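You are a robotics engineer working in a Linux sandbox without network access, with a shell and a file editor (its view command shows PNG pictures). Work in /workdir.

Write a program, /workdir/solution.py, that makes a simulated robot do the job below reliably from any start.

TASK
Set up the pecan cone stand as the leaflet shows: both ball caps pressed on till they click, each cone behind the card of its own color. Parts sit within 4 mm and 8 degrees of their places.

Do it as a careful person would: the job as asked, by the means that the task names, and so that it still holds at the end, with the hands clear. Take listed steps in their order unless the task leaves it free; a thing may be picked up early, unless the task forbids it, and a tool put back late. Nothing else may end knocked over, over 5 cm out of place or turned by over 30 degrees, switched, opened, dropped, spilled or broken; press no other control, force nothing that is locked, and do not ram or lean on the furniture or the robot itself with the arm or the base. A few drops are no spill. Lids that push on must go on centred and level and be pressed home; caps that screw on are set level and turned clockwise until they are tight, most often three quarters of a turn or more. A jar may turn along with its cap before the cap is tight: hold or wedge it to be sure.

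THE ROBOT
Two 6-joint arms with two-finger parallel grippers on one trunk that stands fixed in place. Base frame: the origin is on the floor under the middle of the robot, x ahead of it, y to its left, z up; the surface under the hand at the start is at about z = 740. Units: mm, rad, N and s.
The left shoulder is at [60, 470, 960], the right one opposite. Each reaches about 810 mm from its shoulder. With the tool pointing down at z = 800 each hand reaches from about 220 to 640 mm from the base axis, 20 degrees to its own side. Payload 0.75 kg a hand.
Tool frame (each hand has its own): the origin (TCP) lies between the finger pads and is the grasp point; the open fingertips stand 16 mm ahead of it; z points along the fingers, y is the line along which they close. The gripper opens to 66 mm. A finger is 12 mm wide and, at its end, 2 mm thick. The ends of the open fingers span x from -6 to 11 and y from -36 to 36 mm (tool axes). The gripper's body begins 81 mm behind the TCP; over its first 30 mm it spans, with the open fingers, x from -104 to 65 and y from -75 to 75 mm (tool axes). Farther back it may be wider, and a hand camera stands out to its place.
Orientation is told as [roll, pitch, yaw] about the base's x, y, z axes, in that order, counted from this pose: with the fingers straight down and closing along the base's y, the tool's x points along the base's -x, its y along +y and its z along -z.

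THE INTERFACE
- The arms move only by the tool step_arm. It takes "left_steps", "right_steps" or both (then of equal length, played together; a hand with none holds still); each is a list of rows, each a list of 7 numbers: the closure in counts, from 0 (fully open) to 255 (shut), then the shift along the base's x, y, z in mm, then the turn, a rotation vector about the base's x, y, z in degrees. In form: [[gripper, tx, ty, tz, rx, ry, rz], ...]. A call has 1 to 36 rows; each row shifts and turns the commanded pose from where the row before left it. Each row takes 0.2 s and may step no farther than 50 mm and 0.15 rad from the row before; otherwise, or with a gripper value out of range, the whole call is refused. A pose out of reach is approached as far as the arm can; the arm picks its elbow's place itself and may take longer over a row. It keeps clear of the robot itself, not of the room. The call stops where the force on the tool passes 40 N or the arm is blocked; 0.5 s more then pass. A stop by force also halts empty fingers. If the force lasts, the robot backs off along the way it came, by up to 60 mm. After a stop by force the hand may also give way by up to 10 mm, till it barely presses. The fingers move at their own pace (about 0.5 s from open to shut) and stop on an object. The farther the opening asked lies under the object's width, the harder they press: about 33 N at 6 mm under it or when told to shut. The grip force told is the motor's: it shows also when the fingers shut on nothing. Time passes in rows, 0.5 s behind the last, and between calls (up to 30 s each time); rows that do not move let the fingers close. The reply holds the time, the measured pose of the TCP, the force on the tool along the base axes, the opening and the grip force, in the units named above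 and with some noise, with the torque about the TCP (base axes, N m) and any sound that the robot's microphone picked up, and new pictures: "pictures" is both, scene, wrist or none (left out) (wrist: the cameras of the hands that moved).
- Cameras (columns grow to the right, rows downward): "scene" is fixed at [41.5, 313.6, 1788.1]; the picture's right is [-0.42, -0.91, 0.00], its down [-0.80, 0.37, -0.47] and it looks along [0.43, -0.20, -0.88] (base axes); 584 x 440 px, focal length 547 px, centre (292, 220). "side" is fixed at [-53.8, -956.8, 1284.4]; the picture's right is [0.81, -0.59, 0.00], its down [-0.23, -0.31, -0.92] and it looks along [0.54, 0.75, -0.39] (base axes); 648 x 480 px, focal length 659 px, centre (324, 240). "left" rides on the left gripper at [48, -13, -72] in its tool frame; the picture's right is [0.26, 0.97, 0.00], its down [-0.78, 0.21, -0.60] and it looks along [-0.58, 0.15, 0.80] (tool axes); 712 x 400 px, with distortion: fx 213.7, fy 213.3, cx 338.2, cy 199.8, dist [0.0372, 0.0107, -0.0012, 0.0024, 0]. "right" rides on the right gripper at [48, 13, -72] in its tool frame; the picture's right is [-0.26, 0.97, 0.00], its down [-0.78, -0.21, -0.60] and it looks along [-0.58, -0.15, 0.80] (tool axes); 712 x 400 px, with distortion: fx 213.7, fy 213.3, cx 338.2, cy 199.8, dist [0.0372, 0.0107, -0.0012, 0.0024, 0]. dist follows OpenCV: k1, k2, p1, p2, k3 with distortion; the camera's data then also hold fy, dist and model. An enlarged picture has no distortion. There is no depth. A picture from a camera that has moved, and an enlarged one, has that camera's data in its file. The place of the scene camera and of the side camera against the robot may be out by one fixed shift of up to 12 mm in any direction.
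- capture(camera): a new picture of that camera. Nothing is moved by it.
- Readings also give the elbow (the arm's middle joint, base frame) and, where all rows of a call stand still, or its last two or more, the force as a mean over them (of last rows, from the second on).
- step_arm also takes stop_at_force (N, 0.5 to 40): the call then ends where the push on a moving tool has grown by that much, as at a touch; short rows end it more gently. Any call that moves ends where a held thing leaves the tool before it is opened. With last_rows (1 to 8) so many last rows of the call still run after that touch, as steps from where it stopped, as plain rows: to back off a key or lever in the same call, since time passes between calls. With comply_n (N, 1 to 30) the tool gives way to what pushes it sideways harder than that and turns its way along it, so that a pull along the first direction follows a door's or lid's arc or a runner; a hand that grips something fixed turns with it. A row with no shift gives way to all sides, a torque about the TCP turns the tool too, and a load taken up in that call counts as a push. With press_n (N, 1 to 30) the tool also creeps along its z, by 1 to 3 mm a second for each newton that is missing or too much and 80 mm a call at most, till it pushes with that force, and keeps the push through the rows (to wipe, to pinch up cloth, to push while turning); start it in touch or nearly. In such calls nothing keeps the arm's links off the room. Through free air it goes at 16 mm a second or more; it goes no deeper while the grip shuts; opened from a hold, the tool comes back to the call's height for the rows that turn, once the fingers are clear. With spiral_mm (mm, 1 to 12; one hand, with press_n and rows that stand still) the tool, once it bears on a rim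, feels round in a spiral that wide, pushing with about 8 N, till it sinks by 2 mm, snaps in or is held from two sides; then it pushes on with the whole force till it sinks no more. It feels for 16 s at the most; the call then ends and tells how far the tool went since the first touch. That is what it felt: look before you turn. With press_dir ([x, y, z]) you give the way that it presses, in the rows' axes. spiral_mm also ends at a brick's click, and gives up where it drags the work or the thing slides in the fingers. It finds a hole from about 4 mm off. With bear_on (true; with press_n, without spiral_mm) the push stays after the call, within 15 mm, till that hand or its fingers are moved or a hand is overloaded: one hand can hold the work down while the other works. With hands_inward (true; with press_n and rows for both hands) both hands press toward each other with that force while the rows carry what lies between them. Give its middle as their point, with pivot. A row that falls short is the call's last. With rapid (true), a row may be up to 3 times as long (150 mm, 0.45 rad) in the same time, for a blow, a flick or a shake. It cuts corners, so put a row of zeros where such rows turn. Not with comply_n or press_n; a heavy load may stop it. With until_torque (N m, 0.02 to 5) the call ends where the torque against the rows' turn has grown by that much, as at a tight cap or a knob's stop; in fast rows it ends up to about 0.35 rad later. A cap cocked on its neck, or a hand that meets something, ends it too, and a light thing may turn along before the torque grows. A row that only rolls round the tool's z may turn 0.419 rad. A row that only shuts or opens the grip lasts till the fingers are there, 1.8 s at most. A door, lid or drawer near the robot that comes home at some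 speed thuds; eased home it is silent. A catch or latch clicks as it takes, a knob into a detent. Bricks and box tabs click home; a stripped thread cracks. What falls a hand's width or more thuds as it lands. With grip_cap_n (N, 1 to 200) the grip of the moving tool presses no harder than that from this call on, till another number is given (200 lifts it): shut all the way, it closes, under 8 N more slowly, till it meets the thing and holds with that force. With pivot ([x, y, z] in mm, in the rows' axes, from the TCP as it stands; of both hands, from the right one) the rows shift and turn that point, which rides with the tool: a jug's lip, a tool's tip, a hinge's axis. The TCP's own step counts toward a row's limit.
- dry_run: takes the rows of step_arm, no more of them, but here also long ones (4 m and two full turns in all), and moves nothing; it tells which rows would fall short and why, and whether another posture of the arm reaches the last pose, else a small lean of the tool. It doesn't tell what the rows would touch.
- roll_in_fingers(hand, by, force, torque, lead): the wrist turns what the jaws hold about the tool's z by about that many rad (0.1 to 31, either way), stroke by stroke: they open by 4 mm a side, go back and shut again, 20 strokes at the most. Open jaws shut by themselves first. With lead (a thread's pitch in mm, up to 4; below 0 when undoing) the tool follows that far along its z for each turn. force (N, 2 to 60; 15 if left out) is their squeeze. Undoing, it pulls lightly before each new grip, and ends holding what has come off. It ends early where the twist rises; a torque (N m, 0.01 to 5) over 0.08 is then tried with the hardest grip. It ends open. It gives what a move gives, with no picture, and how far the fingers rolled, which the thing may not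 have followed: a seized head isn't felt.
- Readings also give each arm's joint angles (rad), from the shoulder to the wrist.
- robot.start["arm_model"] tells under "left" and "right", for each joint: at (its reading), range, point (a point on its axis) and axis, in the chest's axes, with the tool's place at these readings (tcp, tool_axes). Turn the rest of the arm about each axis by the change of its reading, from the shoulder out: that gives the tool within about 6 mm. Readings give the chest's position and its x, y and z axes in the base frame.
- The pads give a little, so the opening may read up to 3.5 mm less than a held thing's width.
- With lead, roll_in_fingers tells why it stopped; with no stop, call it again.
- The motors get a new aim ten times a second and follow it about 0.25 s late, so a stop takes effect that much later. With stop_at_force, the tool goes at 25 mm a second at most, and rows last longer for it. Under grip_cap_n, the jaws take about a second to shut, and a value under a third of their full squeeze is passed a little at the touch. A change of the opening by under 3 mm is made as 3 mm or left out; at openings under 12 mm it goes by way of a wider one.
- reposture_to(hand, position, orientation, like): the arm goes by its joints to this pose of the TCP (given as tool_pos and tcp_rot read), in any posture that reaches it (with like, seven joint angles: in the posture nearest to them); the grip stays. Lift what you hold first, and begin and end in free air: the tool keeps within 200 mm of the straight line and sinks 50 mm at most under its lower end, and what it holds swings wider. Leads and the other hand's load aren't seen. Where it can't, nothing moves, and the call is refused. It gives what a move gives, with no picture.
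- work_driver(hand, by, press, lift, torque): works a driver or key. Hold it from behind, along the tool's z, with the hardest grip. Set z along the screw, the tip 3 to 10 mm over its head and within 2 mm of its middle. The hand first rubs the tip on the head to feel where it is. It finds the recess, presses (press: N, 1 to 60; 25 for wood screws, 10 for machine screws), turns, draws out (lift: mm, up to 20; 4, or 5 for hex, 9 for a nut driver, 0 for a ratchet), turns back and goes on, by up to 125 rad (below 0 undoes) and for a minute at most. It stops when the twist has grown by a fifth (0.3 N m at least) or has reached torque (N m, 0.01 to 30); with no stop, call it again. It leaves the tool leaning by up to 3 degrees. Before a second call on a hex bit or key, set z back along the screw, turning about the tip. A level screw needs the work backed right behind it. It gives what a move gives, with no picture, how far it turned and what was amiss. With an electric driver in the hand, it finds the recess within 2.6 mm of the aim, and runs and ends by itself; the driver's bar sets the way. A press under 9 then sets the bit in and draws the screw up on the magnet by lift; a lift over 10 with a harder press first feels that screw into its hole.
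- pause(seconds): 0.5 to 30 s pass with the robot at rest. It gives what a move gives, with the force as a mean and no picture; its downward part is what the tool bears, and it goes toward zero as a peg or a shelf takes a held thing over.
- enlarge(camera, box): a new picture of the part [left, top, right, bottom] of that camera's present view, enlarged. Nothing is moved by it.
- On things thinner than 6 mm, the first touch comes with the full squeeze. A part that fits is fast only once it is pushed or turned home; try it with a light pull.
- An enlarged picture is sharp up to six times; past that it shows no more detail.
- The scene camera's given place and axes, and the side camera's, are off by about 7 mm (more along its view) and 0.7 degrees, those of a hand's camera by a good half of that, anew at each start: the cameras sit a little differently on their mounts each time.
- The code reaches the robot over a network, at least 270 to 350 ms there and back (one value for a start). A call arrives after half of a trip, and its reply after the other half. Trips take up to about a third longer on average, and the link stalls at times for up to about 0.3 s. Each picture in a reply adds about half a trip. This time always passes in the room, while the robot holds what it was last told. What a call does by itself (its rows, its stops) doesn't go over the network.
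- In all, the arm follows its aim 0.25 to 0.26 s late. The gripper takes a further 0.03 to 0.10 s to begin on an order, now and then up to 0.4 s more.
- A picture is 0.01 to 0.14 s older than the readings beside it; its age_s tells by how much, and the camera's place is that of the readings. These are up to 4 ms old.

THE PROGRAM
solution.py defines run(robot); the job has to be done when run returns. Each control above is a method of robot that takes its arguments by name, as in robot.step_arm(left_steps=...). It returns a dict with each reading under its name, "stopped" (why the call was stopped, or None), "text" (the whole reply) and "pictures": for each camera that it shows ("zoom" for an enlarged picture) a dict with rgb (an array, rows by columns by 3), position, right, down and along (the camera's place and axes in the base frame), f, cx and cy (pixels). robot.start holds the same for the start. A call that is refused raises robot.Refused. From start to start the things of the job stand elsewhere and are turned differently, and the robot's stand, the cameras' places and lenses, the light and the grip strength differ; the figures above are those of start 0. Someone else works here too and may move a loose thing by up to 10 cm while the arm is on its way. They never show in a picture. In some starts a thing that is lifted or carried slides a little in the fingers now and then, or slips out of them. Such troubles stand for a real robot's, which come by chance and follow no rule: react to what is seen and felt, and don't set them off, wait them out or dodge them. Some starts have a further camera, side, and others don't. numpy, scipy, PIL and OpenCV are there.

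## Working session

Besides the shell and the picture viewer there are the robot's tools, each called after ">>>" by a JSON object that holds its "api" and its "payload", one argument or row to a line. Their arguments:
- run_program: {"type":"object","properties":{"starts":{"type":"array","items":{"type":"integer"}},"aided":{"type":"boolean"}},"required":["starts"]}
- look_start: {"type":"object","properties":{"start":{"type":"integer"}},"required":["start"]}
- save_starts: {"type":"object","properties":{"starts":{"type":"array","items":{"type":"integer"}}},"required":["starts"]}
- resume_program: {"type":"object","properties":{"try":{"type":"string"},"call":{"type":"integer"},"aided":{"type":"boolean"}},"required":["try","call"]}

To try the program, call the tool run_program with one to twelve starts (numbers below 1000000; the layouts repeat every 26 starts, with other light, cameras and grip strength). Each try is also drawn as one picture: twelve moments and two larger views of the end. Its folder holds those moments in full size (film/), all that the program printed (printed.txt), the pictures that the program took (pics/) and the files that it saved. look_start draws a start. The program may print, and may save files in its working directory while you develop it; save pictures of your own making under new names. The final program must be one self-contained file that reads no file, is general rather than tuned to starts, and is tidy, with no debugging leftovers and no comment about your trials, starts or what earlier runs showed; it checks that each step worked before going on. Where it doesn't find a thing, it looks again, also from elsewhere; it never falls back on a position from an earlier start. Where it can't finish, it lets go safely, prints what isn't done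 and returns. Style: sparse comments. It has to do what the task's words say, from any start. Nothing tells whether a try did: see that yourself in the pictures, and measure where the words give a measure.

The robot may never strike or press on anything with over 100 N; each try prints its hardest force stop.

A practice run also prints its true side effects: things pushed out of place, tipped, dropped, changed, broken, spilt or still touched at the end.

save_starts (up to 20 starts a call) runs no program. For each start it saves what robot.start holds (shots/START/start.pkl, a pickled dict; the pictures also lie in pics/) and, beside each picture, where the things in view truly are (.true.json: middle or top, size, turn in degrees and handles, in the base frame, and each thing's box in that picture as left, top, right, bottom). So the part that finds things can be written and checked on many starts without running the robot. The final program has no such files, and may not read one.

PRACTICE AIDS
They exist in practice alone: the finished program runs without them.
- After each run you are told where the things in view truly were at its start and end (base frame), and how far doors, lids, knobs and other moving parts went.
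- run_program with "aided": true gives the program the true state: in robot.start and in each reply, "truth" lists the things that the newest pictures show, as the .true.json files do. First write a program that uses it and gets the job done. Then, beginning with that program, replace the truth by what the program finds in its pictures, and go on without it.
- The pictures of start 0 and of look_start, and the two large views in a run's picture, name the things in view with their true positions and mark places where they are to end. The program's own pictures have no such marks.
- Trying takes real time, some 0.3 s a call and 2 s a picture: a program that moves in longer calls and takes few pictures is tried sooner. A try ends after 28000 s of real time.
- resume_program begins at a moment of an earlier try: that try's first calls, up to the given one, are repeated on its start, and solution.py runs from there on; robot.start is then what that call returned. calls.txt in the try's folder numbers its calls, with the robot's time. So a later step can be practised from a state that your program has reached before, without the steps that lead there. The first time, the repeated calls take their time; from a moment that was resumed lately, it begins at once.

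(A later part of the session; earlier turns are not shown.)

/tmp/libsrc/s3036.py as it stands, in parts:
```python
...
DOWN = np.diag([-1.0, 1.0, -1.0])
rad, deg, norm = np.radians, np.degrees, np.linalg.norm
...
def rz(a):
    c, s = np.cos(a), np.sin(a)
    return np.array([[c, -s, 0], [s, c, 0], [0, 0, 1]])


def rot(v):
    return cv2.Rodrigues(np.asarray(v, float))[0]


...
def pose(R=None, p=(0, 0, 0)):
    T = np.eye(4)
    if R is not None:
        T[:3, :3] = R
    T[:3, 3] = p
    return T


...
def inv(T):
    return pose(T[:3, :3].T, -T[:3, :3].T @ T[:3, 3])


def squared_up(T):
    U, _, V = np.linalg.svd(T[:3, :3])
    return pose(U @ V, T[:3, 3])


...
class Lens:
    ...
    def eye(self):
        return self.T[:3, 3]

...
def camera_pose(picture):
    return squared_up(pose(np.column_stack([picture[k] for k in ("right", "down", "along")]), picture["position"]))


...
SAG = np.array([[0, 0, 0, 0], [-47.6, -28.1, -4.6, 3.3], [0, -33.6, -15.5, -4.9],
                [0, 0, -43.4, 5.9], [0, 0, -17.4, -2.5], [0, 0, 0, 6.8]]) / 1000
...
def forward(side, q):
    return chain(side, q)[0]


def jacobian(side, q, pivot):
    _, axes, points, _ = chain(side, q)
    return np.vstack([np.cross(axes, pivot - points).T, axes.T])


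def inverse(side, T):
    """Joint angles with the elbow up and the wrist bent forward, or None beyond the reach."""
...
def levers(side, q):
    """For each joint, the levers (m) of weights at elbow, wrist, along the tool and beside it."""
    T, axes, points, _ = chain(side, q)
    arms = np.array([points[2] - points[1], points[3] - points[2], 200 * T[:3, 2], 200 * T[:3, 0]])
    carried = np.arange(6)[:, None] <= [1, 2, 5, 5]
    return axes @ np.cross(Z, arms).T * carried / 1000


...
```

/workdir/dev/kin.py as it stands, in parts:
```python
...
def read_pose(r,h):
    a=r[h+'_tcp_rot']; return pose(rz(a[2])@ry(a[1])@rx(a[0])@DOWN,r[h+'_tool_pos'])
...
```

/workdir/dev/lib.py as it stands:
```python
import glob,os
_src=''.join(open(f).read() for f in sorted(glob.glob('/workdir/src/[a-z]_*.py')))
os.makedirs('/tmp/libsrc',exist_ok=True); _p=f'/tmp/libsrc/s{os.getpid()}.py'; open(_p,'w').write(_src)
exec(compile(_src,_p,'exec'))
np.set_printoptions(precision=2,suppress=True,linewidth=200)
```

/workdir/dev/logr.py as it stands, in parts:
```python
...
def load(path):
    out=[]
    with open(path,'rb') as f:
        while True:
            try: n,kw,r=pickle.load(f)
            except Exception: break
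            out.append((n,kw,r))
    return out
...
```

```bash
cd /workdir; cat > /tmp/k2.py <<'E'
import sys,pickle,glob; sys.path.insert(0,'dev')
from lib import *; from logr import load,pic; import kin
np.set_printoptions(precision=1)
L=load('runs/013_start0/log.pkl'); D=[]
for n,kw,r in L:
    if n=='note':
        T=kin.read_pose(last,'right'); q=inverse(1,T); a=inverse(1,kw['aim']); 
        j=np.array(last['right_joint angles'])[[0,1,3,4,5,6]]
        D.append((kw['tag'],a,q+(levers(1,q)*SAG).sum(1),j+(levers(1,j)*SAG).sum(1),last['time_s']))
    else: last=r
for k,(t,a,q,j,tm) in enumerate(D):
    if k<27: continue
    T=forward(1,a); J=jacobian(1,a,T[:3,3]); R=np.kron(np.eye(2),rz(a[0]).T); W=np.r_[1,1,1,1e3,1e3,1e3]
    f=lambda d:(R@J@d*W)
    pre=f(a-D[k-1][2]); post=f(a-q); cmd=f(a-D[k-1][1])
    s=lambda v:' '.join('%6.1f'%x for x in v)
    print(f'{t:7s} cmd',s(cmd),'| pre',s(pre[[1,3,5]]),'| post',s(post[[1,3,5]]),'|',s(post[[0,2,4]]),'%.1f'%(tm-D[k-1][4]))
E
python3 /tmp/k2.py
```

```text
small   cmd    1.6   -0.8    3.1    1.3    1.9   28.8 | pre   -0.4   -1.1   29.0 | post   -1.5   -1.5   -0.5 |    1.4    1.1    1.1 1.4
small   cmd   -0.8    0.0    3.0    8.9   -3.6   -4.7 | pre   -1.4    7.3   -5.2 | post   -1.2    0.4   -4.9 |    0.6    3.1   -5.9 1.5
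small   cmd    2.4    0.7   -0.8    1.1    3.2    7.4 | pre   -0.6    1.5    2.6 | post   -1.1    1.4    2.9 |    1.4   -0.1    0.5 1.4
small   cmd   -1.3   -0.9   -2.5    1.5  -12.0   -2.5 | pre   -2.0    2.8    0.2 | post   -0.9   -2.0   -1.3 |   -1.5   -1.5    5.9 1.4
small   cmd   -1.0   -0.7    2.1   -3.7    6.8    3.0 | pre   -1.6   -5.6    1.6 | post   -0.4   -0.4    1.2 |    1.1    2.1   -7.8 1.5
small   cmd    0.2    2.5   -0.3   -2.2   -5.8   -7.2 | pre    2.0   -2.6   -6.0 | post    0.9   -1.3    3.5 |    1.3    1.6  -12.9 1.4
small   cmd    1.3   -1.7   -0.6    8.8    0.7    2.9 | pre   -0.8    7.4    6.2 | post   -1.1   -1.9   -4.0 |    1.0    0.2   -3.7 1.5
small   cmd   -1.4    0.9   -0.4   -9.1    0.5    5.3 | pre   -0.2  -11.0    1.3 | post    1.0   -2.0    2.3 |   -0.8   -0.3   -3.2 1.4
small   cmd    1.0   -1.3    0.8   -1.7    5.0    2.6 | pre   -0.3   -3.8    4.8 | post   -0.1   -0.9   -0.5 |    0.8    0.7   -0.4 1.4
small   cmd   -0.1    2.9   -0.9    7.6   -0.4   -3.3 | pre    2.8    6.7   -3.7 | post    2.1    4.9   -4.4 |    0.6   -0.6   -1.5 1.5
small   cmd   -0.7   -2.8   -0.1    9.8   -1.5  -10.4 | pre   -0.7   14.7  -14.8 | post   -1.1   -0.3   -4.4 |   -0.4   -0.9   -0.7 1.4
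small   cmd   -0.4    1.3    0.4   -5.8    5.6    7.4 | pre    0.2   -6.2    3.1 | post    0.8   -2.8    3.1 |   -0.9   -0.6    3.9 1.4
small   cmd   -0.2   -1.7   -0.2  -10.9    3.0    7.0 | pre   -0.9  -13.8   10.0 | post   -0.0   -5.6    6.1 |    0.4   -0.2    1.2 1.5
small   cmd   -0.8    0.0   -1.0   -1.2  -17.4  -10.7 | pre    0.0   -6.9   -4.5 | post    0.3    0.4   -4.9 |   -1.9    0.1   -2.9 1.4
small   cmd    2.6    0.4    2.7    6.0   18.6    5.7 | pre    0.6    6.2    0.6 | post   -0.3   -0.5    1.9 |    0.8   -2.1    3.0 1.4
small   cmd   -1.0    3.2   -1.2   -4.1   -5.6   -0.8 | pre    2.9   -4.6    1.0 | post    1.0   -1.4    0.5 |   -2.8   -4.1   11.4 1.5
small   cmd    0.7   -3.7    1.1    7.4   -5.2    0.8 | pre   -2.7    6.0    1.2 | post   -0.8   -2.6   -0.7 |   -1.9   -2.5    5.4 1.4
small   cmd   -1.2    3.6   -1.5   -5.4   -0.6   -2.0 | pre    2.8   -8.0   -2.6 | post    0.6   -1.2   -1.4 |   -2.3   -2.4    5.1 1.5
small   cmd    0.5   -1.7    0.1    0.8   -1.6   -1.9 | pre   -1.1   -0.5   -3.3 | post   -1.1   -0.5   -3.3 |   -1.7   -2.1    3.5 1.4
small   cmd    2.8   -0.3   -0.2   -4.2    2.7    3.2 | pre   -1.5   -4.6   -0.1 | post   -1.4   -3.7   -1.8 |    1.0   -2.2    6.5 1.4
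mid     cmd   -3.3   -4.2   -5.4   35.4    5.3   -8.2 | pre   -5.6   31.8   -9.8 | post   -0.4   -0.4   -2.4 |   -2.0   -5.9   16.2 1.5
mid     cmd   -1.1    1.8   -7.9  -29.4  -26.1   -9.9 | pre    1.4  -29.7  -12.4 | post    0.6    2.3    4.6 |   -2.0   -5.1   10.5 1.4
mid     cmd   -1.0    6.3    9.2  -23.9   40.2   33.3 | pre    7.0  -21.1   38.3 | post    0.8   -6.3    2.3 |    1.5   -1.7    5.8 1.5
mid     cmd   -1.8   -0.8    4.5   24.8  -44.9    0.5 | pre    0.1   18.9    3.1 | post   -0.8    0.8    0.3 |   -1.0    3.5   -7.2 1.4
mid     cmd   10.9   -3.3    5.3  -78.5   42.2  -26.0 | pre   -4.1  -77.5  -25.6 | post    1.4    3.1    3.8 |    1.6   -2.3    8.4 1.4
mid     cmd   -7.2   -5.5   -1.6   75.9  -32.9  -13.8 | pre   -4.1   79.1   -9.6 | post    0.4    2.0    1.8 |   -1.2    2.3   -5.5 1.5
mid     cmd    6.3   -3.6    4.9   -6.8   -9.7    3.3 | pre   -3.3   -4.7    5.2 | post   -1.0    0.8    1.5 |    2.5    3.7  -10.0 1.4
mid     cmd   -8.7   10.8   -3.4  -15.3   -3.3   12.4 | pre    9.8  -14.6   13.8 | post    0.7   -2.7    1.0 |   -2.1    2.0   -8.6 1.4
mid     cmd    8.3   -5.8    0.3    8.8   22.0  -11.5 | pre   -5.2    5.9  -10.7 | post   -0.5    3.9   -5.2 |    1.6   -2.7    7.8 1.5
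mid     cmd   -4.6   -6.2    1.1    4.1    5.0   -0.9 | pre   -6.7    7.9   -6.1 | post    0.6   -3.3    0.7 |   -0.6   -0.9   -0.8 1.5
mid     cmd    0.7    2.3    2.9  -33.8  -22.2   12.3 | pre    2.9  -36.9   13.2 | post    1.2   -3.4    3.0 |   -1.8    2.0   -7.8 1.4
mid     cmd    6.9    5.5   -7.4    8.9   15.4   -5.4 | pre    6.7    5.4   -2.4 | post    1.1    0.8   -3.0 |    0.8   -2.5    6.2 1.6
mid     cmd    1.8    0.8   -5.8   64.8  -19.8  -20.4 | pre    1.9   65.8  -23.1 | post   -0.6    4.7   -3.2 |   -2.5   -7.5   13.5 1.5
mid     cmd   -1.8   -3.4    6.0  -31.1   31.0   36.8 | pre   -3.8  -26.1   34.0 | post   -0.3   -3.1    7.1 |    0.7   -2.5    8.7 1.4
mid     cmd  -11.5   13.1    6.5  -16.5  -33.1  -37.4 | pre   12.7  -19.9  -30.7 | post   -0.1    0.1   -6.1 |   -2.1    2.2   -7.5 1.4
mid     cmd    4.9  -14.6   -8.3   29.1   15.2   11.4 | pre  -14.8   29.0    5.0 | post   -0.3    3.4    0.9 |    1.3   -1.8    2.1 1.5
mid     cmd    5.1    9.2   -1.6  -25.8   16.5   21.8 | pre    8.9  -22.2   22.8 | post   -0.9    2.4   -4.3 |    1.3   -1.7    7.7 1.4
mid     cmd   -2.7   -0.1    0.2  -23.8  -32.3  -10.0 | pre   -1.1  -21.5  -14.6 | post    1.0   -6.3   -4.3 |   -0.6    3.4  -10.1 1.4
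mid     cmd   -6.7   -6.9    0.6   15.8   -7.1    4.6 | pre   -6.0    9.6    0.4 | post   -1.2    0.5    0.0 |   -1.9    2.6   -3.1 1.5
mid     cmd    7.6   -1.5    3.8    7.1   29.9   -5.4 | pre   -2.8    7.8   -5.2 | post   -1.2   -2.0   -6.2 |    1.3   -2.5    5.7 1.4
still8  cmd   -0.7    0.3    1.8   12.1  -16.3    2.6 | pre   -0.9   10.2   -3.5 | post   -0.9    1.4   -3.6 |   -0.3   -0.9   -5.2 2.7
still8  cmd   -4.7    7.5   -3.4    2.6   -6.7    4.6 | pre    6.6    4.0    1.0 | post    0.7   -1.2    0.2 |   -0.9    2.3   -4.3 2.6
still8  cmd    1.2   -4.3    2.8    2.7    6.0  -33.1 | pre   -3.6    1.5  -32.9 | post   -1.8   -2.2   -5.1 |    2.1    4.8   -9.9 2.6
still8  cmd   -0.7    0.2   -1.0   -0.2   10.8   22.7 | pre   -1.6   -2.4   17.7 | post   -1.8    0.5   -1.3 |    1.9    2.0   -6.5 2.7
still8  cmd   -0.9    2.6    3.1   -6.8   10.2   -1.8 | pre    0.8   -6.2   -3.1 | post    1.3   -1.1   -2.2 |    1.8    3.5   -5.1 2.6
still8  cmd    0.1   -3.2   -0.0   -5.3   -0.2   -4.3 | pre   -1.9   -6.4   -6.6 | post   -0.1    0.4    2.7 |    1.4    2.6   -5.0 2.6
still8  cmd    4.3    0.3   -2.3    9.4  -30.6   17.0 | pre    0.2    9.7   19.7 | post   -0.7   -0.1   -2.8 |   -1.4   -2.5    3.4 2.7
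still8  cmd   -2.4   -1.7    1.9    3.4   17.8    5.4 | pre   -2.4    3.3    2.5 | post   -0.8   -2.4   -0.9 |    0.2    0.7    0.9 2.6
still8  cmd    3.0    3.2   -2.6   -7.8   -0.5  -16.0 | pre    2.4  -10.2  -16.9 | post    0.6   -0.0    1.2 |    1.3   -2.3    7.8 2.6
still8  cmd   -1.9   -1.4    2.8   -3.1   -6.8   -6.5 | pre   -0.8   -3.2   -5.3 | post    0.2   -1.4    0.0 |   -0.4    0.6   -1.5 2.7
still8  cmd   -2.1    1.9   -1.9    5.4   -8.9   -8.9 | pre    2.2    4.1   -8.8 | post   -0.5   -3.7    0.4 |   -1.6    2.0   -3.4 2.6
still8  cmd   -0.3    0.0    2.3   -2.7    4.6   14.5 | pre   -0.5   -6.4   14.9 | post   -0.7   -0.4   -3.3 |    0.4    4.7   -9.7 2.6
still8  cmd    0.8   -3.2   -7.2   -8.3    6.7   13.2 | pre   -3.9   -8.7    9.9 | post   -1.4   -1.4   -0.9 |   -0.6   -2.9    5.9 2.7
still8  cmd    1.6    3.3    4.3   -0.8  -30.2   -8.1 | pre    1.9   -2.2   -8.9 | post    1.0   -2.6   -1.0 |   -1.6    1.7   -4.9 2.6
still8  cmd    0.9    0.6   -0.2    8.1   24.4  -13.1 | pre    1.5    5.4  -14.2 | post    0.5    1.8   -4.1 |    1.2   -0.0    3.5 2.6
still8  cmd   -3.3   -3.6    3.7   -0.9   -0.6   10.6 | pre   -3.1    0.9    6.5 | post   -1.0   -1.6   -4.2 |   -0.9    3.6   -3.3 2.7
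rapid   cmd    1.7   -1.0   -0.4  -14.0    7.5    4.0 | pre   -2.0  -15.7   -0.3 | post    0.9    0.7    3.6 |    0.9    1.6   -1.7 1.4
rapid   cmd   -2.6    2.6    0.3   15.9  -15.4  -11.2 | pre    3.5   16.6   -7.6 | post    1.3    1.4   -1.5 |   -2.4    2.0   -8.6 1.5
rapid   cmd    5.0   -1.2   -2.7    4.0   18.9    0.3 | pre    0.2    5.2   -1.3 | post   -1.0   -1.4   -3.7 |    1.2   -0.7    9.2 1.4
rapid   cmd   -3.0    0.3   -1.1   -3.6    5.4   -2.1 | pre   -0.7   -5.1   -5.8 | post    0.7   -0.1    4.0 |   -0.5   -1.4    5.7 1.5
rapid   cmd    5.0    2.5   -2.4   -1.6   -7.5    1.7 | pre    3.2   -1.7    5.7 | post    1.7   -3.7   -1.0 |    2.2   -0.7   -1.3 1.4
rapid   cmd   -6.1   -3.0    4.9   -0.2   12.2    8.6 | pre   -1.4   -4.2    7.4 | post   -2.0   -3.0   -2.1 |   -0.6    5.0   -6.8 1.4
rapid   cmd    1.9    3.0   -0.2    3.4  -18.4   12.0 | pre    1.1    0.4   10.0 | post    1.2    0.1    4.0 |   -0.7    3.9  -14.7 1.5
rapid   cmd    1.1   -3.6   -4.4   -1.0   -6.5  -28.0 | pre   -2.4   -0.8  -23.9 | post   -0.9    1.2   -2.4 |   -1.7    0.7   -3.1 1.5
rapid   cmd   -2.0    1.4    5.8    2.6   15.4    4.0 | pre    0.5    3.8    1.6 | post    0.3    2.3    0.4 |    1.4    7.6  -13.7 1.4
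rapid   cmd    0.4   -0.4   -0.8   -1.3    0.2    5.8 | pre   -0.1    1.0    6.2 | post   -1.4   -3.3   -4.2 |    1.7    5.8  -11.8 1.5
rapid   cmd    0.8    0.4   -4.2   -1.3   -9.0  -11.0 | pre   -0.9   -4.5  -15.1 | post    0.5   -2.4    3.1 |   -0.6    0.4   -4.8 1.4
rapid   cmd    0.9   -1.7    0.8   -3.5    4.3   27.4 | pre   -1.2   -5.9   30.5 | post   -1.4   -1.1    1.2 |    1.1    0.8   -6.4 1.5
rapid   cmd   -1.9    2.1    4.5    8.5    5.9  -15.9 | pre    0.7    7.5  -14.7 | post   -0.7   -2.4   -0.9 |    0.8    4.7  -11.3 1.4
rapid   cmd    1.6   -1.4   -0.6  -15.0  -12.0   14.1 | pre   -2.1  -17.3   13.2 | post   -0.0   -2.9    4.2 |   -0.6    2.5   -8.7 1.5
rapid   cmd   -2.0   -0.2   -2.0    5.7   16.0  -20.3 | pre   -0.2    2.8  -16.0 | post    0.6   -0.2    0.8 |   -0.2    1.4   -5.4 1.4
rapid   cmd    0.4    1.4   -0.3   -4.6  -17.0   13.4 | pre    2.0   -4.7   14.3 | post    0.4   -0.7   -0.2 |   -1.3    2.4   -9.5 1.4
stop    cmd   -1.6    0.9   -2.8    3.4    6.6  -13.4 | pre    1.4    2.7  -13.6 | post   -0.0   -2.2   -1.3 |   -2.0    0.4   -4.4 1.5
stop    cmd    3.0   -2.0    1.0  -10.3  -10.8   10.5 | pre   -2.0  -12.4    9.2 | post   -1.4   -7.3    2.0 |   -1.1    0.2   -3.0 1.4
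stop    cmd   -3.9   -1.8    1.8   33.1    7.4    6.3 | pre   -3.2   25.7    8.1 | post   -1.7   -1.3   -1.5 |   -3.1    2.2    2.1 1.4
stop    cmd    3.6    3.7   -2.1  -21.4    3.3   -6.2 | pre    2.0  -22.7   -8.0 | post   -1.1    0.2    1.2 |    0.9   -0.2    0.6 1.5
stop    cmd   -1.4   -2.6    2.2   -6.9  -20.5   -9.2 | pre   -3.7   -6.9   -8.0 | post   -2.1   -0.9   -3.9 |   -2.6    1.7   -8.2 1.4
stop    cmd    2.1    4.2    4.3   12.8   24.3   17.7 | pre    2.1   11.9   13.6 | post   -1.0   -0.4    1.7 |    1.4    1.6   -4.7 1.5
stop    cmd   -3.6   -5.8   -3.5  -16.3   -6.6   -2.0 | pre   -6.9  -16.8   -0.3 | post   -2.1   -4.8    0.9 |   -2.0    0.8   -4.9 1.5
stop    cmd   -0.7    3.7    2.5   18.1    3.2    2.6 | pre    1.6   13.3    3.4 | post   -0.9   -0.3    1.4 |   -1.6    3.4   -6.5 1.5
stop    cmd    6.2   -1.0   -0.0   -5.0   -7.7   -4.7 | pre   -1.9   -5.3   -3.3 | post   -0.0    1.2    3.9 |    2.1    1.1   -4.4 1.4
stop    cmd   -4.8   -0.5   -3.6  -16.4    8.3  -12.5 | pre   -0.5  -15.2   -8.6 | post    0.6   -0.5    0.8 |   -1.7   -0.5    2.0 1.6
stop    cmd    1.8    3.8    0.2   16.1    6.7   14.6 | pre    4.4   15.5   15.4 | post    0.2    0.6   -1.5 |    1.5   -1.0   -0.4 1.4
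stop    cmd    1.4   -4.0    2.6   -4.5  -15.7    0.4 | pre   -3.7   -3.8   -1.1 | post   -1.6   -1.4   -0.8 |    1.8    1.0  -11.0 1.4
stop    cmd   -2.6    2.8    3.3   -8.0    1.0    4.1 | pre    1.3   -9.4    3.4 | post    0.1   -1.5    1.7 |   -0.1    4.5  -12.5 1.5
stop    cmd    1.0    0.5   -6.8   16.6    1.3   -8.2 | pre    0.6   15.1   -6.5 | post   -1.7   -1.1    0.1 |   -1.3   -2.3    3.5 1.5
stop    cmd    0.0   -4.8   -0.1    9.1    1.6   -0.2 | pre   -6.6    8.0   -0.2 | post   -0.5    1.6   -2.1 |   -1.3   -2.1    7.2 1.4
stop    cmd   -0.1    3.2   -0.1  -17.5   11.3    0.1 | pre    2.7  -15.9   -2.1 | post    0.5   -1.4    1.3 |    1.3   -1.2    3.7 1.5
jiggle  cmd    1.4   -2.2    5.1    9.2   -8.7    3.3 | pre   -1.7    7.9    4.6 | post   -0.5   -2.6   10.5 |    0.9    1.6   -1.1 2.2
jiggle  cmd   -3.7   -1.9   -4.9   11.2    4.5   -7.4 | pre   -2.4    8.7    3.1 | post   -0.5   -0.1    0.4 |   -1.2   -0.7    3.3 2.2
jiggle  cmd    2.2    5.4    1.9  -23.3    3.8    6.3 | pre    4.9  -23.4    6.6 | post   -0.1   -2.8    3.6 |    1.3   -1.4   -2.1 2.3
jiggle  cmd   -4.9   -1.8    0.6   11.9  -11.7   -9.1 | pre   -1.9    9.0   -5.6 | post   -1.2   -0.6   -3.7 |   -2.1    2.0   -5.6 2.3
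jiggle  cmd    4.9    0.2   -0.9   -5.0   10.0   -2.6 | pre   -1.0   -5.6   -6.2 | post    0.1   -1.3    0.2 |    0.2   -1.8    3.9 2.2
jiggle  cmd   -1.3   -4.5    1.7    8.2   -7.9   14.8 | pre   -4.4    6.9   14.9 | post   -0.3   -1.4    2.8 |   -2.0   -0.6    1.8 2.2
jiggle  cmd    2.5    4.3   -0.1   -7.8    6.4  -10.3 | pre    4.1   -9.2   -7.5 | post    0.6   -3.0    3.3 |    0.7   -2.1    4.5 2.2
jiggle  cmd   -3.5    1.8    2.7   -7.5   -9.0   -2.6 | pre    2.4  -10.5    0.7 | post   -0.1   -4.0    7.9 |   -1.9    2.9   -4.2 2.3
jiggle  cmd    1.7   -2.1   -6.1    2.9  -11.9    0.7 | pre   -2.2   -1.2    8.6 | post   -0.2   -0.4    2.1 |   -2.2   -1.4    4.1 2.3
jiggle  cmd   -2.0   -1.8   -0.9   15.1   13.0  -10.6 | pre   -2.0   14.7   -8.5 | post   -0.6   -1.5    1.4 |   -1.4   -1.2    2.2 2.3
jiggle  cmd    1.3    0.5    2.1  -20.6    6.2   11.9 | pre   -0.1  -22.1   13.3 | post    0.4   -0.2    6.8 |    0.3   -0.8    1.0 2.2
jiggle  cmd    2.5    1.9    4.2   -1.1    8.4   13.4 | pre    2.3   -1.3   20.2 | post    0.8   -1.3    3.5 |    0.3   -2.5    4.2 2.3
jiggle  cmd    0.9    3.5   -2.2   16.3  -23.7   -1.7 | pre    4.2   15.0    1.8 | post    0.6   -6.2    8.3 |   -1.9   -2.9    7.0 2.2
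jiggle  cmd   -2.0   -5.4    3.8   -7.7    7.7  -10.9 | pre   -4.8  -14.0   -2.6 | post   -0.6   -0.6   -0.9 |   -0.8    2.0   -3.1 2.2
jiggle  cmd   -1.5    2.3   -2.7    1.2  -19.6    9.5 | pre    1.7    0.6    8.6 | post    0.8   -1.3    6.0 |   -1.7    2.3   -5.5 2.3
jiggle  cmd    0.1   -3.6   -0.2    3.8    9.8   11.9 | pre   -2.8    2.6   18.0 | post   -0.5   -3.8    7.1 |    0.6    2.5   -7.6 2.2
```

```bash
cd /workdir; for r in 011 012; do sed -n '/^import hooks/,$p' runs/${r}_start0/solution.py; done; cat /tmp/j5.py
```

```text
import hooks,time
from hooks import say
def run(robot):
    robot=hooks.install(globals(),robot)
    a=Arm(robot,'right')
    robot.reposture_to(hand='right',position=[500,-470,960],orientation=[0,0,0])
    def go(tag,rows,**kw):
        r=robot.step_arm(right_steps=[[0,*x] for x in rows],**kw); robot.note(tag=tag)
    y=lambda d:[0,d,0,0,0,0]; z=lambda d:[0,0,d,0,0,0]; O=[0]*6
    go('pre',[y(5),O,O])
    for i in range(14): go('y.01',[y(.01),O])
    for i in range(20): go('y.1',[y(.1),O])
    for i in range(14): go('y.5',[y(.5),O])
    for i in range(16): go('y+-3',[y(3*(-1)**(i+1)),O])
    for i in range(10): go('net0',[y(-3),O,y(3),O])
    go('pre',[z(-20),O,O])
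    for i in range(20): go('z.2',[z(-.2),O])
    for i in range(14): go('z1',[z(-1),O])
    for i in range(12): go('z10x.3',[z(-.3)]*10+[O])
    for i in range(10): go('zstop',[z(-1),O],stop_at_force=30)
    for i in range(12): go('roll',[[0,0,0,0,0,.2],O])
import hooks,time
from hooks import say
def run(robot):
    robot=hooks.install(globals(),robot)
    robot.reposture_to(hand='left',position=[380,330,900],orientation=[0,0,0])
    def go(tag,rows,**kw):
        r=robot.step_arm(left_steps=[[0,*x] for x in rows],**kw); robot.enlarge(camera='left',box=[219,0,456,133])
    y=lambda d:[0,d,0,0,0,0]; z=lambda d:[0,0,d,0,0,0]; O=[0]*6
    go('pre',[z(-20),O,O])
    for i in range(14): go('roll',[[0,0,0,0,0,.2],O])
    for i in range(14): go('z.2',[z(-.4),O])
    for i in range(14): go('pitch',[[0,0,0,0,.1,0],O])
import sys,pickle,glob; sys.path.insert(0,'dev')
from lib import *; from logr import load,pic; import kin; from viz import *
np.set_printoptions(precision=1)
L=load(sorted(glob.glob('runs/*_start0'))[-1]+'/log.pkl'); D={}; t0=0
for n,kw,r in L:
    if n=='note':
        q=inverse(1,kin.read_pose(last,'right')); D.setdefault(kw['tag'],[]).append(np.r_[(inverse(1,kw['aim'])-q-(levers(1,q)*SAG).sum(1))*1e3,last['time_s']-t0]); t0=last['time_s']
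    else: last=r
for k,v in D.items(): v=np.array(v); print(k,'mean',v.mean(0),'sd',v.std(0))
```

```bash
cd /workdir; cat > /tmp/k3.py <<'E'
import sys,pickle,glob; sys.path.insert(0,'dev')
from lib import *; from logr import load,pic; import kin
np.set_printoptions(precision=1)
s=lambda v,f='%6.1f':' '.join(f%x for x in v)
L=load('runs/012_start0/log.pkl')
st=L[0][2]; mount=None
T=pose(DOWN,[380,330,900]); cams=[]
for n,kw,r in L[1:]:
    if n=='step_arm':
        for x in kw['left_steps']: T=pose(rot(rad(x[4:]))@T[:3,:3],T[:3,3]+x[1:4])
        last=r
    if n=='enlarge':
        cams.append((T,camera_pose(r['pictures']['zoom']),last))
mount=np.mean([inv(kin.read_pose(l,'left'))@C for _,C,l in cams],0); mount=squared_up(mount)
a0=inverse(-1,cams[0][0]); 
for T,C,l in cams:
    a=inverse(-1,T); q=inverse(-1,C@inv(mount)); q=q+(levers(-1,q)*SAG).sum(1)
    J=jacobian(-1,q,forward(-1,q)[:3,3]); tau=(J[:3].T@np.array(l['left_contact_force'])/1000+J[3:].T@np.array(l['left_moment']))
    print('cmd',s((a-a0)*1e3),'| q',s((q-a0)*1e3),'| tau',s(tau,'%5.2f'))
E
python3 /tmp/k3.py; cat > /tmp/k4.py <<'E'
import sys,pickle,glob; sys.path.insert(0,'dev')
from lib import *; from logr import load,pic; import kin
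s=lambda v,f='%6.1f':' '.join(f%x for x in v)
L=load('runs/011_start0/log.pkl'); T=pose(DOWN,[500,-470,960]); a0=inverse(1,T)
for n,kw,r in L[1:]:
    if n=='step_arm':
        for x in kw['right_steps']: T=pose(rot(rad(x[4:]))@T[:3,:3],T[:3,3]+x[1:4])
        l=r
    if n=='note' and kw['tag'] in ('y.1','y.5','y+-3','z1'):
        a=inverse(1,T); q=inverse(1,kin.read_pose(l,'right')); q=q+(levers(1,q)*SAG).sum(1); j=np.array(l['right_joint angles'])[[0,1,3,4,5,6]]
        print(kw['tag'],'cmd',s((a-a0)*1e3),'| q',s((q-a0)*1e3),'| j',s(j*1e3,'%5.0f'),'| p',s(l['right_tool_pos']))
E
python3 /tmp/k4.py
```

```text
cmd    0.0    0.0    0.0    0.0    0.0    0.0 | q    1.5   -8.1   -9.0    1.5    4.8    0.6 | tau -0.04 -1.14 -1.08  0.11 -0.01  0.07
cmd    0.0    0.0    0.0    0.0    0.0    3.5 | q    1.2   -7.9   -7.9    1.4    4.4    0.5 | tau -0.12 -1.23 -1.23  0.06 -0.09  0.08
cmd    0.0    0.0    0.0    0.0    0.0    7.0 | q    1.1   -8.3   -3.5    1.5    1.3    2.4 | tau  0.10 -0.95 -1.49  0.03 -0.42 -0.02
cmd    0.0    0.0    0.0    0.0    0.0   10.5 | q    1.0   -8.2   -2.7    1.4    1.2    2.5 | tau  0.20 -1.12 -1.41  0.06 -0.29 -0.02
cmd    0.0    0.0    0.0    0.0    0.0   14.0 | q    0.9   -7.9   -2.1    1.5    1.0    2.5 | tau  0.10 -0.39 -0.27  0.06  0.05  0.01
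cmd    0.0    0.0    0.0    0.0    0.0   17.5 | q    0.3   -6.6   -2.3    1.4    0.9    7.4 | tau  0.17 -0.22  0.70  0.03  0.44 -0.03
cmd    0.0    0.0    0.0    0.0    0.0   20.9 | q    0.2   -6.2   -2.8    1.4    1.2    7.4 | tau  0.04 -0.19  1.07  0.03  0.68 -0.00
cmd    0.0    0.0    0.0    0.0    0.0   24.4 | q    0.2   -5.1   -2.9    1.1    2.0   18.9 | tau  0.15  0.13  1.47  0.05  0.79 -0.03
cmd    0.0    0.0    0.0    0.0    0.0   27.9 | q    0.1   -4.8   -3.3    1.1    2.2   19.0 | tau  0.02 -0.13  1.00 -0.06  0.60 -0.04
cmd    0.0    0.0    0.0    0.0    0.0   31.4 | q   -0.1   -4.5   -3.7    1.2    2.6   21.3 | tau  0.03  0.08  1.32 -0.00  0.67 -0.00
cmd    0.0    0.0    0.0    0.0    0.0   34.9 | q    0.4   -4.5   -3.5    1.3   -1.7   30.7 | tau  0.03 -0.46 -0.11 -0.02 -0.04 -0.05
cmd    0.0    0.0    0.0    0.0    0.0   38.4 | q   -0.1   -4.3   -3.7    1.3    1.9   30.6 | tau -0.06 -0.06  0.62 -0.06  0.26 -0.04
cmd    0.0    0.0    0.0    0.0    0.0   41.9 | q   -0.2   -4.0   -2.3    1.4   -1.7   32.5 | tau  0.04 -0.44 -1.63 -0.02 -0.69 -0.02
cmd    0.0    0.0    0.0    0.0    0.0   45.4 | q   -0.1   -3.9   -1.7    1.6    2.0   34.8 | tau -0.07 -0.18  0.23 -0.07  0.08 -0.03
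cmd    0.0    0.0    0.0    0.0    0.0   48.9 | q   -0.4   -4.0   -1.5    1.6    2.1   37.0 | tau -0.12 -0.08 -0.37 -0.10 -0.08 -0.02
cmd    0.0    0.8    0.5    0.0   -1.3   48.9 | q   -0.3   -4.1   -1.2    1.7    0.4   37.3 | tau  0.32 -0.25  0.36  0.10  0.53 -0.05
cmd    0.0    1.5    1.1    0.0   -2.6   48.9 | q   -0.1   -4.4   -0.8    1.7   -0.2   40.7 | tau  0.04 -0.48 -0.51  0.01  0.06  0.00
cmd    0.0    2.3    1.6    0.0   -3.9   48.9 | q   -0.8   -4.7   -0.9    1.7   -2.7   39.7 | tau  0.16 -0.67 -0.71  0.02 -0.01 -0.03
cmd    0.0    3.1    2.1    0.0   -5.2   48.9 | q   -0.8   -4.5   -0.4    1.8   -3.8   39.8 | tau  0.10 -0.42 -0.98  0.02 -0.29 -0.04
cmd    0.0    3.8    2.7    0.0   -6.5   48.9 | q   -0.8   -4.5    0.5    1.8   -4.2   39.7 | tau -0.12 -0.73 -1.07 -0.06 -0.23 -0.02
cmd    0.0    4.6    3.2    0.0   -7.8   48.9 | q   -0.3   -3.6    0.4    1.4   -7.1   40.6 | tau  0.08 -0.77 -0.33  0.02  0.28 -0.00
cmd    0.0    5.4    3.7    0.0   -9.1   48.9 | q   -0.3   -3.0    0.5    1.4   -7.3   40.5 | tau  0.15 -0.69 -0.18 -0.01  0.32 -0.06
cmd    0.0    6.1    4.3    0.0  -10.4   48.9 | q   -0.3   -2.8    1.3    1.4   -9.2   40.6 | tau  0.02 -0.81 -1.04 -0.06 -0.11 -0.05
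cmd    0.0    6.9    4.8    0.0  -11.7   48.9 | q   -0.8   -2.6    2.3    1.8  -10.3   39.9 | tau -0.09 -0.93 -0.86 -0.10  0.05 -0.04
cmd    0.0    7.7    5.3    0.0  -13.0   48.9 | q   -1.0   -2.1    2.9    1.8  -10.8   39.8 | tau  0.05 -1.05 -0.77 -0.04  0.11 -0.05
cmd    0.0    8.5    5.8    0.0  -14.3   48.9 | q   -0.9   -1.8    3.3    1.8  -11.0   40.0 | tau -0.04 -0.61 -0.49 -0.03  0.12 -0.02
cmd    0.0    9.3    6.4    0.0  -15.6   48.9 | q   -0.2    0.1    3.3    2.1  -12.0   40.7 | tau -0.31 -0.69  0.21 -0.18  0.63 -0.02
cmd    0.0   10.0    6.9    0.0  -16.9   48.9 | q   -0.3    1.1    3.8    2.1  -14.1   40.6 | tau -0.05 -0.52 -0.31 -0.04  0.21 -0.03
cmd    0.0   10.8    7.4    0.0  -18.2   48.9 | q   -0.8    1.1    4.2    1.9  -14.4   40.2 | tau -0.23 -0.87  0.01 -0.13  0.54 -0.02
cmd   -0.4   11.7    6.1    0.9  -16.2   48.0 | q   -0.3    4.2    4.0    1.9  -14.0   46.1 | tau -0.09  0.01  1.05 -0.05  0.71 -0.02
cmd   -0.8   12.6    4.9    1.7  -14.3   47.1 | q   -0.3    4.5    4.0    1.9  -14.2   46.2 | tau  0.03 -0.51  0.63 -0.06  0.63 -0.04
cmd   -1.2   13.5    3.6    2.6  -12.3   46.2 | q   -0.4    5.8    3.6    1.9  -13.9   46.1 | tau  0.04 -0.25  0.91 -0.00  0.53 -0.01
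cmd   -1.6   14.4    2.3    3.4  -10.3   45.3 | q   -0.5    6.1    3.6    1.9  -13.9   46.1 | tau -0.31 -0.17  0.98 -0.19  0.54 -0.04
cmd   -2.0   15.3    1.1    4.2   -8.3   44.4 | q   -0.5    6.2    3.4    1.9  -13.6   46.1 | tau -0.08 -0.15  0.69 -0.07  0.37 -0.00
cmd   -2.4   16.1   -0.2    5.1   -6.4   43.6 | q   -0.6    6.6    2.9    2.0  -13.2   45.9 | tau  0.00 -0.40  0.86  0.04  0.60  0.01
cmd   -2.8   17.0   -1.4    5.9   -4.4   42.7 | q   -0.5    6.8    3.0    1.8  -13.3   46.2 | tau -0.07 -0.05  0.67 -0.09  0.33 -0.02
cmd   -3.2   17.9   -2.7    6.7   -2.4   41.9 | q   -0.4   12.4    1.6    1.6   -2.2   46.2 | tau  0.19  0.53  2.39  0.06  1.12 -0.01
cmd   -3.6   18.8   -4.0    7.6   -0.4   41.0 | q   -0.6   12.6    0.9    1.6   -1.9   46.1 | tau -0.16  0.41  2.14 -0.06  1.01  0.03
cmd   -4.0   19.7   -5.2    8.4    1.5   40.1 | q   -0.5   12.7    0.3    1.6   -1.6   46.2 | tau  0.06  0.03  0.66  0.04  0.28  0.01
cmd   -4.4   20.6   -6.5    9.2    3.5   39.3 | q   -0.6   12.7   -0.1    1.6   -1.3   46.1 | tau  0.17  0.41  1.05  0.04  0.42 -0.01
cmd   -4.7   21.5   -7.7   10.0    5.5   38.4 | q   -4.0   14.0   -2.0   10.3    5.7   37.4 | tau -0.10  0.79  2.84 -0.15  1.30 -0.05
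cmd   -5.1   22.4   -9.0   10.8    7.5   37.6 | q   -4.3   14.4   -3.6   10.4    6.2   37.3 | tau  0.03  0.16  1.96 -0.04  1.04  0.02
cmd   -5.5   23.3  -10.3   11.6    9.4   36.8 | q   -4.3   14.0   -3.7   10.7    6.7   37.0 | tau  0.25  0.42  1.94  0.02  0.94 -0.03
y.1 cmd   11.9    0.1   -0.2    0.0    0.1   11.9 | q    9.3   -5.6   -2.7    2.2    3.1    4.8 | j    10   319  1496     2  1346     5 | p  497.8 -465.5  953.7
y.1 cmd   12.1    0.1   -0.2    0.0    0.1   12.1 | q    9.5   -5.2   -3.0    2.2    3.0    5.1 | j    10   319  1496     2  1346     5 | p  497.9 -465.4  953.6
y.1 cmd   12.4    0.1   -0.2    0.0    0.1   12.4 | q    9.5   -5.2   -3.0    2.2    3.0    5.1 | j    10   319  1496     2  1346     5 | p  497.9 -465.4  953.6
y.1 cmd   12.6    0.1   -0.2    0.0    0.1   12.6 | q    9.5   -4.8   -3.3    2.2    2.9    5.1 | j    10   319  1496     2  1346     5 | p  498.0 -465.4  953.5
y.1 cmd   12.8    0.1   -0.2    0.0    0.1   12.8 | q    9.5   -4.8   -3.3    2.2    2.9    5.1 | j    10   319  1496     2  1346     5 | p  498.0 -465.4  953.5
y.1 cmd   13.0    0.1   -0.2    0.0    0.1   13.0 | q    9.8   -4.7   -3.1    2.2    2.6    5.3 | j    10   319  1496     2  1346     5 | p  498.0 -465.3  953.4
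y.1 cmd   13.3    0.1   -0.2    0.0    0.1   13.3 | q    9.8   -4.7   -3.1    2.2    2.6    5.3 | j    10   321  1496     2  1346     5 | p  498.0 -465.3  953.4
y.1 cmd   13.5    0.1   -0.2    0.0    0.1   13.5 | q    9.8   -4.3   -3.3    2.2    2.4    5.3 | j    10   321  1496     2  1346     5 | p  498.1 -465.3  953.3
y.1 cmd   13.7    0.1   -0.2    0.0    0.1   13.7 | q    9.7   -4.2   -3.1    2.2    2.1    7.2 | j    10   321  1496     2  1346     7 | p  498.1 -465.3  953.2
y.1 cmd   14.0    0.1   -0.2    0.0    0.1   14.0 | q   10.0   -5.3   -1.8    2.2    1.9    7.5 | j    10   321  1496     2  1346     7 | p  497.8 -465.2  953.3
y.1 cmd   14.2    0.1   -0.2    0.0    0.1   14.2 | q   10.0   -5.5   -1.1    2.2    1.5    7.5 | j    10   321  1496     2  1346     7 | p  497.7 -465.2  953.2
y.1 cmd   14.4    0.2   -0.2    0.0    0.1   14.4 | q   10.2   -5.5   -1.1    2.2    1.5    5.7 | j    10   321  1496     2  1346     7 | p  497.7 -465.1  953.2
y.1 cmd   14.6    0.2   -0.2    0.0    0.1   14.6 | q   10.2   -4.1   -2.9    2.2    3.8    5.7 | j    10   321  1496     2  1346     7 | p  497.7 -465.1  953.1
y.1 cmd   14.9    0.2   -0.2    0.0    0.1   14.9 | q   10.2   -5.4   -0.9    2.2    1.2    5.7 | j    10   321  1496     2  1346     7 | p  497.7 -465.1  953.1
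y.1 cmd   15.1    0.2   -0.2    0.0    0.1   15.1 | q   10.2   -5.1   -1.4    2.2    1.3    5.7 | j    10   321  1496     2  1346     7 | p  497.8 -465.1  953.1
y.1 cmd   15.3    0.2   -0.3    0.0    0.1   15.3 | q   10.5   -5.1   -1.4    2.2    1.3    6.0 | j    10   321  1496     2  1346     7 | p  497.8 -465.0  953.1
y.1 cmd   15.5    0.2   -0.3    0.0    0.1   15.5 | q   11.1   -4.8   -2.1    2.2    1.8    8.6 | j    12   321  1496     2  1346     9 | p  497.9 -464.7  953.2
y.1 cmd   15.8    0.2   -0.3    0.0    0.1   15.8 | q   10.9   -4.3   -3.4    2.2    2.4    8.4 | j    12   321  1496     2  1346     9 | p  498.1 -464.8  953.3
y.1 cmd   16.0    0.2   -0.3    0.0    0.1   16.0 | q   10.9   -4.3   -3.4    2.2    2.4    8.4 | j    12   321  1496     2  1346     9 | p  498.1 -464.8  953.3
y.1 cmd   16.2    0.2   -0.3    0.0    0.1   16.2 | q   10.9   -4.3   -3.4    2.2    2.4    8.4 | j    12   321  1496     2  1346     9 | p  498.1 -464.8  953.3
y.5 cmd   17.4    0.2   -0.3    0.0    0.1   17.4 | q   14.5   -4.0   -2.8    0.2    1.6   10.5 | j    14   321  1496     2  1346    10 | p  498.1 -463.6  953.0
y.5 cmd   18.5    0.2   -0.4    0.0    0.1   18.5 | q   16.3   -3.7   -3.6    0.2    2.1   12.3 | j    16   321  1496     2  1346    12 | p  498.2 -462.8  953.1
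y.5 cmd   19.6    0.3   -0.4    0.0    0.1   19.6 | q   16.5   -2.6   -4.8    0.3    4.3   12.5 | j    16   321  1496     2  1346    12 | p  498.1 -462.7  953.0
y.5 cmd   20.8    0.3   -0.5    0.0    0.2   20.8 | q   16.5   -2.5   -4.6    0.3    4.0   12.5 | j    16   321  1496     2  1346    12 | p  498.1 -462.7  952.9
y.5 cmd   21.9    0.3   -0.5    0.0    0.2   21.9 | q   19.0   -2.4   -4.5    0.3    3.7   15.0 | j    19   321  1496     2  1346    16 | p  498.1 -461.6  952.8
y.5 cmd   23.0    0.4   -0.6    0.0    0.2   23.0 | q   19.3   -2.3   -4.3    0.3    3.4   15.2 | j    19   321  1496     2  1346    16 | p  498.1 -461.5  952.7
y.5 cmd   24.2    0.4   -0.6    0.0    0.2   24.2 | q   21.1   -2.5   -3.7    0.4    3.0   17.0 | j    21   321  1496     2  1346    17 | p  498.0 -460.7  952.6
y.5 cmd   25.3    0.5   -0.7    0.0    0.2   25.3 | q   21.3   -2.7   -3.0    0.4    2.5   17.2 | j    21   321  1496     2  1346    17 | p  497.9 -460.6  952.5
y.5 cmd   26.4    0.5   -0.8    0.0    0.3   26.4 | q   23.1   -2.8   -3.3    0.4    2.8   21.0 | j    23   321  1496     2  1346    19 | p  497.9 -459.8  952.6
y.5 cmd   27.6    0.6   -0.8    0.0    0.3   27.6 | q   23.3   -2.7   -3.3    0.4    2.8   21.2 | j    23   321  1497     2  1344    19 | p  497.9 -459.7  952.6
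y.5 cmd   28.7    0.6   -0.9    0.0    0.3   28.7 | q   25.6   -3.2   -2.0    0.5    1.9   23.5 | j    26   321  1497     2  1344    23 | p  497.7 -458.7  952.4
y.5 cmd   29.9    0.6   -1.0    0.0    0.3   29.9 | q   25.8   -3.1   -2.0    0.5    1.9   23.7 | j    26   323  1497     2  1344    23 | p  497.7 -458.6  952.4
y.5 cmd   31.0    0.7   -1.1    0.0    0.4   31.0 | q   25.8   -3.1   -1.8    0.5    1.6   23.7 | j    26   323  1497     2  1344    23 | p  497.7 -458.6  952.3
y.5 cmd   32.1    0.8   -1.1    0.0    0.4   32.1 | q   27.4   -2.7   -1.0    0.5    0.5   25.3 | j    28   323  1497     2  1344    24 | p  497.7 -457.9  951.9
y+-3 cmd   25.3    0.5   -0.7    0.0    0.2   25.3 | q   27.4   -3.0   -0.5    0.5    0.3   25.3 | j    28   323  1497     2  1344    24 | p  497.6 -457.9  951.9
y+-3 cmd   32.1    0.8   -1.1    0.0    0.4   32.1 | q   27.4   -3.0   -0.5    0.5    0.3   25.3 | j    28   323  1497     2  1344    24 | p  497.6 -457.9  951.9
y+-3 cmd   25.3    0.5   -0.7    0.0    0.2   25.3 | q   27.4   -2.9   -0.3    0.5    0.0   25.3 | j    28   323  1497     2  1344    24 | p  497.6 -457.9  951.8
y+-3 cmd   32.1    0.8   -1.1    0.0    0.4   32.1 | q   27.4   -2.8   -0.0    0.5   -0.3   25.3 | j    28   323  1497     2  1344    24 | p  497.6 -457.9  951.7
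y+-3 cmd   25.3    0.5   -0.7    0.0    0.2   25.3 | q   27.4   -3.1    0.5    0.5   -0.5   23.3 | j    28   323  1497     2  1344    24 | p  497.5 -457.9  951.7
y+-3 cmd   32.1    0.8   -1.1    0.0    0.4   32.1 | q   27.9   -2.8   -0.1    0.5   -0.3   25.7 | j    28   323  1497     2  1344    24 | p  497.6 -457.7  951.7
y+-3 cmd   25.3    0.5   -0.7    0.0    0.2   25.3 | q   27.6   -2.6   -0.8    0.5    0.2   23.5 | j    28   323  1497     2  1344    24 | p  497.7 -457.8  951.8
y+-3 cmd   32.1    0.8   -1.1    0.0    0.4   32.1 | q   28.1   -2.3   -1.5    0.5    0.7   25.9 | j    28   323  1497     2  1344    26 | p  497.8 -457.6  951.9
y+-3 cmd   25.3    0.5   -0.7    0.0    0.2   25.3 | q   27.9   -2.1   -2.2    0.5    1.1   23.7 | j    28   323  1496     2  1344    24 | p  497.9 -457.7  952.0
y+-3 cmd   32.1    0.8   -1.1    0.0    0.4   32.1 | q   28.3   -2.1   -2.2    0.5    1.1   26.2 | j    28   323  1496     2  1344    26 | p  497.9 -457.5  952.0
y+-3 cmd   25.3    0.5   -0.7    0.0    0.2   25.3 | q   28.1   -1.8   -3.0    0.5    1.6   25.9 | j    28   323  1496     2  1344    24 | p  498.0 -457.6  952.1
y+-3 cmd   32.1    0.8   -1.1    0.0    0.4   32.1 | q   28.1   -1.8   -3.0    0.5    1.6   25.9 | j    28   323  1496     2  1344    24 | p  498.0 -457.6  952.1
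y+-3 cmd   25.3    0.5   -0.7    0.0    0.2   25.3 | q   27.8   -1.5   -3.4    0.5    1.8   25.7 | j    28   323  1496     2  1344    24 | p  498.1 -457.7  952.1
y+-3 cmd   32.1    0.8   -1.1    0.0    0.4   32.1 | q   29.6   -1.4   -4.7    0.6    2.9   27.5 | j    30   323  1496     2  1344    26 | p  498.2 -456.9  952.4
y+-3 cmd   25.3    0.5   -0.7    0.0    0.2   25.3 | q   27.4   -1.5   -4.6    0.5    2.8   25.2 | j    26   323  1496     2  1344    23 | p  498.2 -457.9  952.4
y+-3 cmd   32.1    0.8   -1.1    0.0    0.4   32.1 | q   28.5   -1.7   -4.1    0.5    2.7   26.4 | j    28   323  1496     2  1344    26 | p  498.1 -457.4  952.4
z1 cmd   32.1   22.9   51.5    0.0  -74.4   32.1 | q   31.0   14.2   42.8    0.3  -69.2   28.9 | j    31   339  1543     2  1274    28 | p  498.9 -456.3  931.8
z1 cmd   32.1   23.9   53.4    0.0  -77.4   32.1 | q   31.2   16.5   42.8    0.3  -71.4   29.1 | j    31   340  1543     2  1271    28 | p  499.3 -456.2  930.8
z1 cmd   32.1   25.0   55.4    0.0  -80.3   32.1 | q   31.5   16.1   46.2    0.3  -75.4   29.4 | j    31   342  1545     2  1267    28 | p  499.1 -456.1  930.0
z1 cmd   32.1   26.0   57.3    0.0  -83.3   32.1 | q   31.5   16.9   46.7    0.3  -76.7   29.4 | j    31   342  1545     2  1265    28 | p  499.2 -456.1  929.5
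z1 cmd   32.1   27.0   59.2    0.0  -86.2   32.1 | q   31.5   18.3   50.2    0.3  -81.6   29.4 | j    31   342  1550     2  1260    28 | p  499.1 -456.1  927.9
z1 cmd   32.1   28.1   61.1    0.0  -89.2   32.1 | q   31.5   18.0   52.8    0.3  -83.9   29.4 | j    31   344  1552     2  1258    28 | p  498.8 -456.1  927.3
z1 cmd   32.1   29.1   63.0    0.0  -92.1   32.1 | q   31.1   18.6   56.1    0.3  -86.8   29.0 | j    31   344  1555     2  1257    28 | p  498.4 -456.3  926.1
z1 cmd   32.1   30.2   64.9    0.0  -95.0   32.1 | q   30.9   19.8   59.2    0.3  -91.0   28.7 | j    31   346  1559     2  1251    28 | p  498.3 -456.4  924.7
z1 cmd   32.1   31.2   66.7    0.0  -98.0   32.1 | q   30.9   21.2   62.6    0.3  -95.9   28.7 | j    31   346  1562     2  1246    28 | p  498.2 -456.4  923.1
z1 cmd   32.1   32.3   68.6    0.0 -100.9   32.1 | q   30.7   20.8   63.9    0.3  -96.8   28.5 | j    31   346  1564     2  1246    28 | p  498.0 -456.5  922.9
z1 cmd   32.1   33.4   70.4    0.0 -103.8   32.1 | q   30.9   22.8   63.2    0.3  -99.1   28.7 | j    31   347  1564     2  1243    28 | p  498.6 -456.4  922.2
z1 cmd   32.1   34.5   72.2    0.0 -106.8   32.1 | q   30.9   24.2   66.4    0.3 -103.7   28.7 | j    30   349  1566     2  1239    28 | p  498.5 -456.4  920.7
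z1 cmd   32.1   35.6   74.1    0.0 -109.7   32.1 | q   30.9   24.2   67.4    0.3 -104.7   28.8 | j    30   349  1567     2  1237    28 | p  498.4 -456.4  920.4
z1 cmd   32.1   36.7   75.9    0.0 -112.6   32.1 | q   30.8   27.0   68.0    0.4 -105.1   28.7 | j    30   353  1567     2  1237    28 | p  498.2 -456.4  919.0
```

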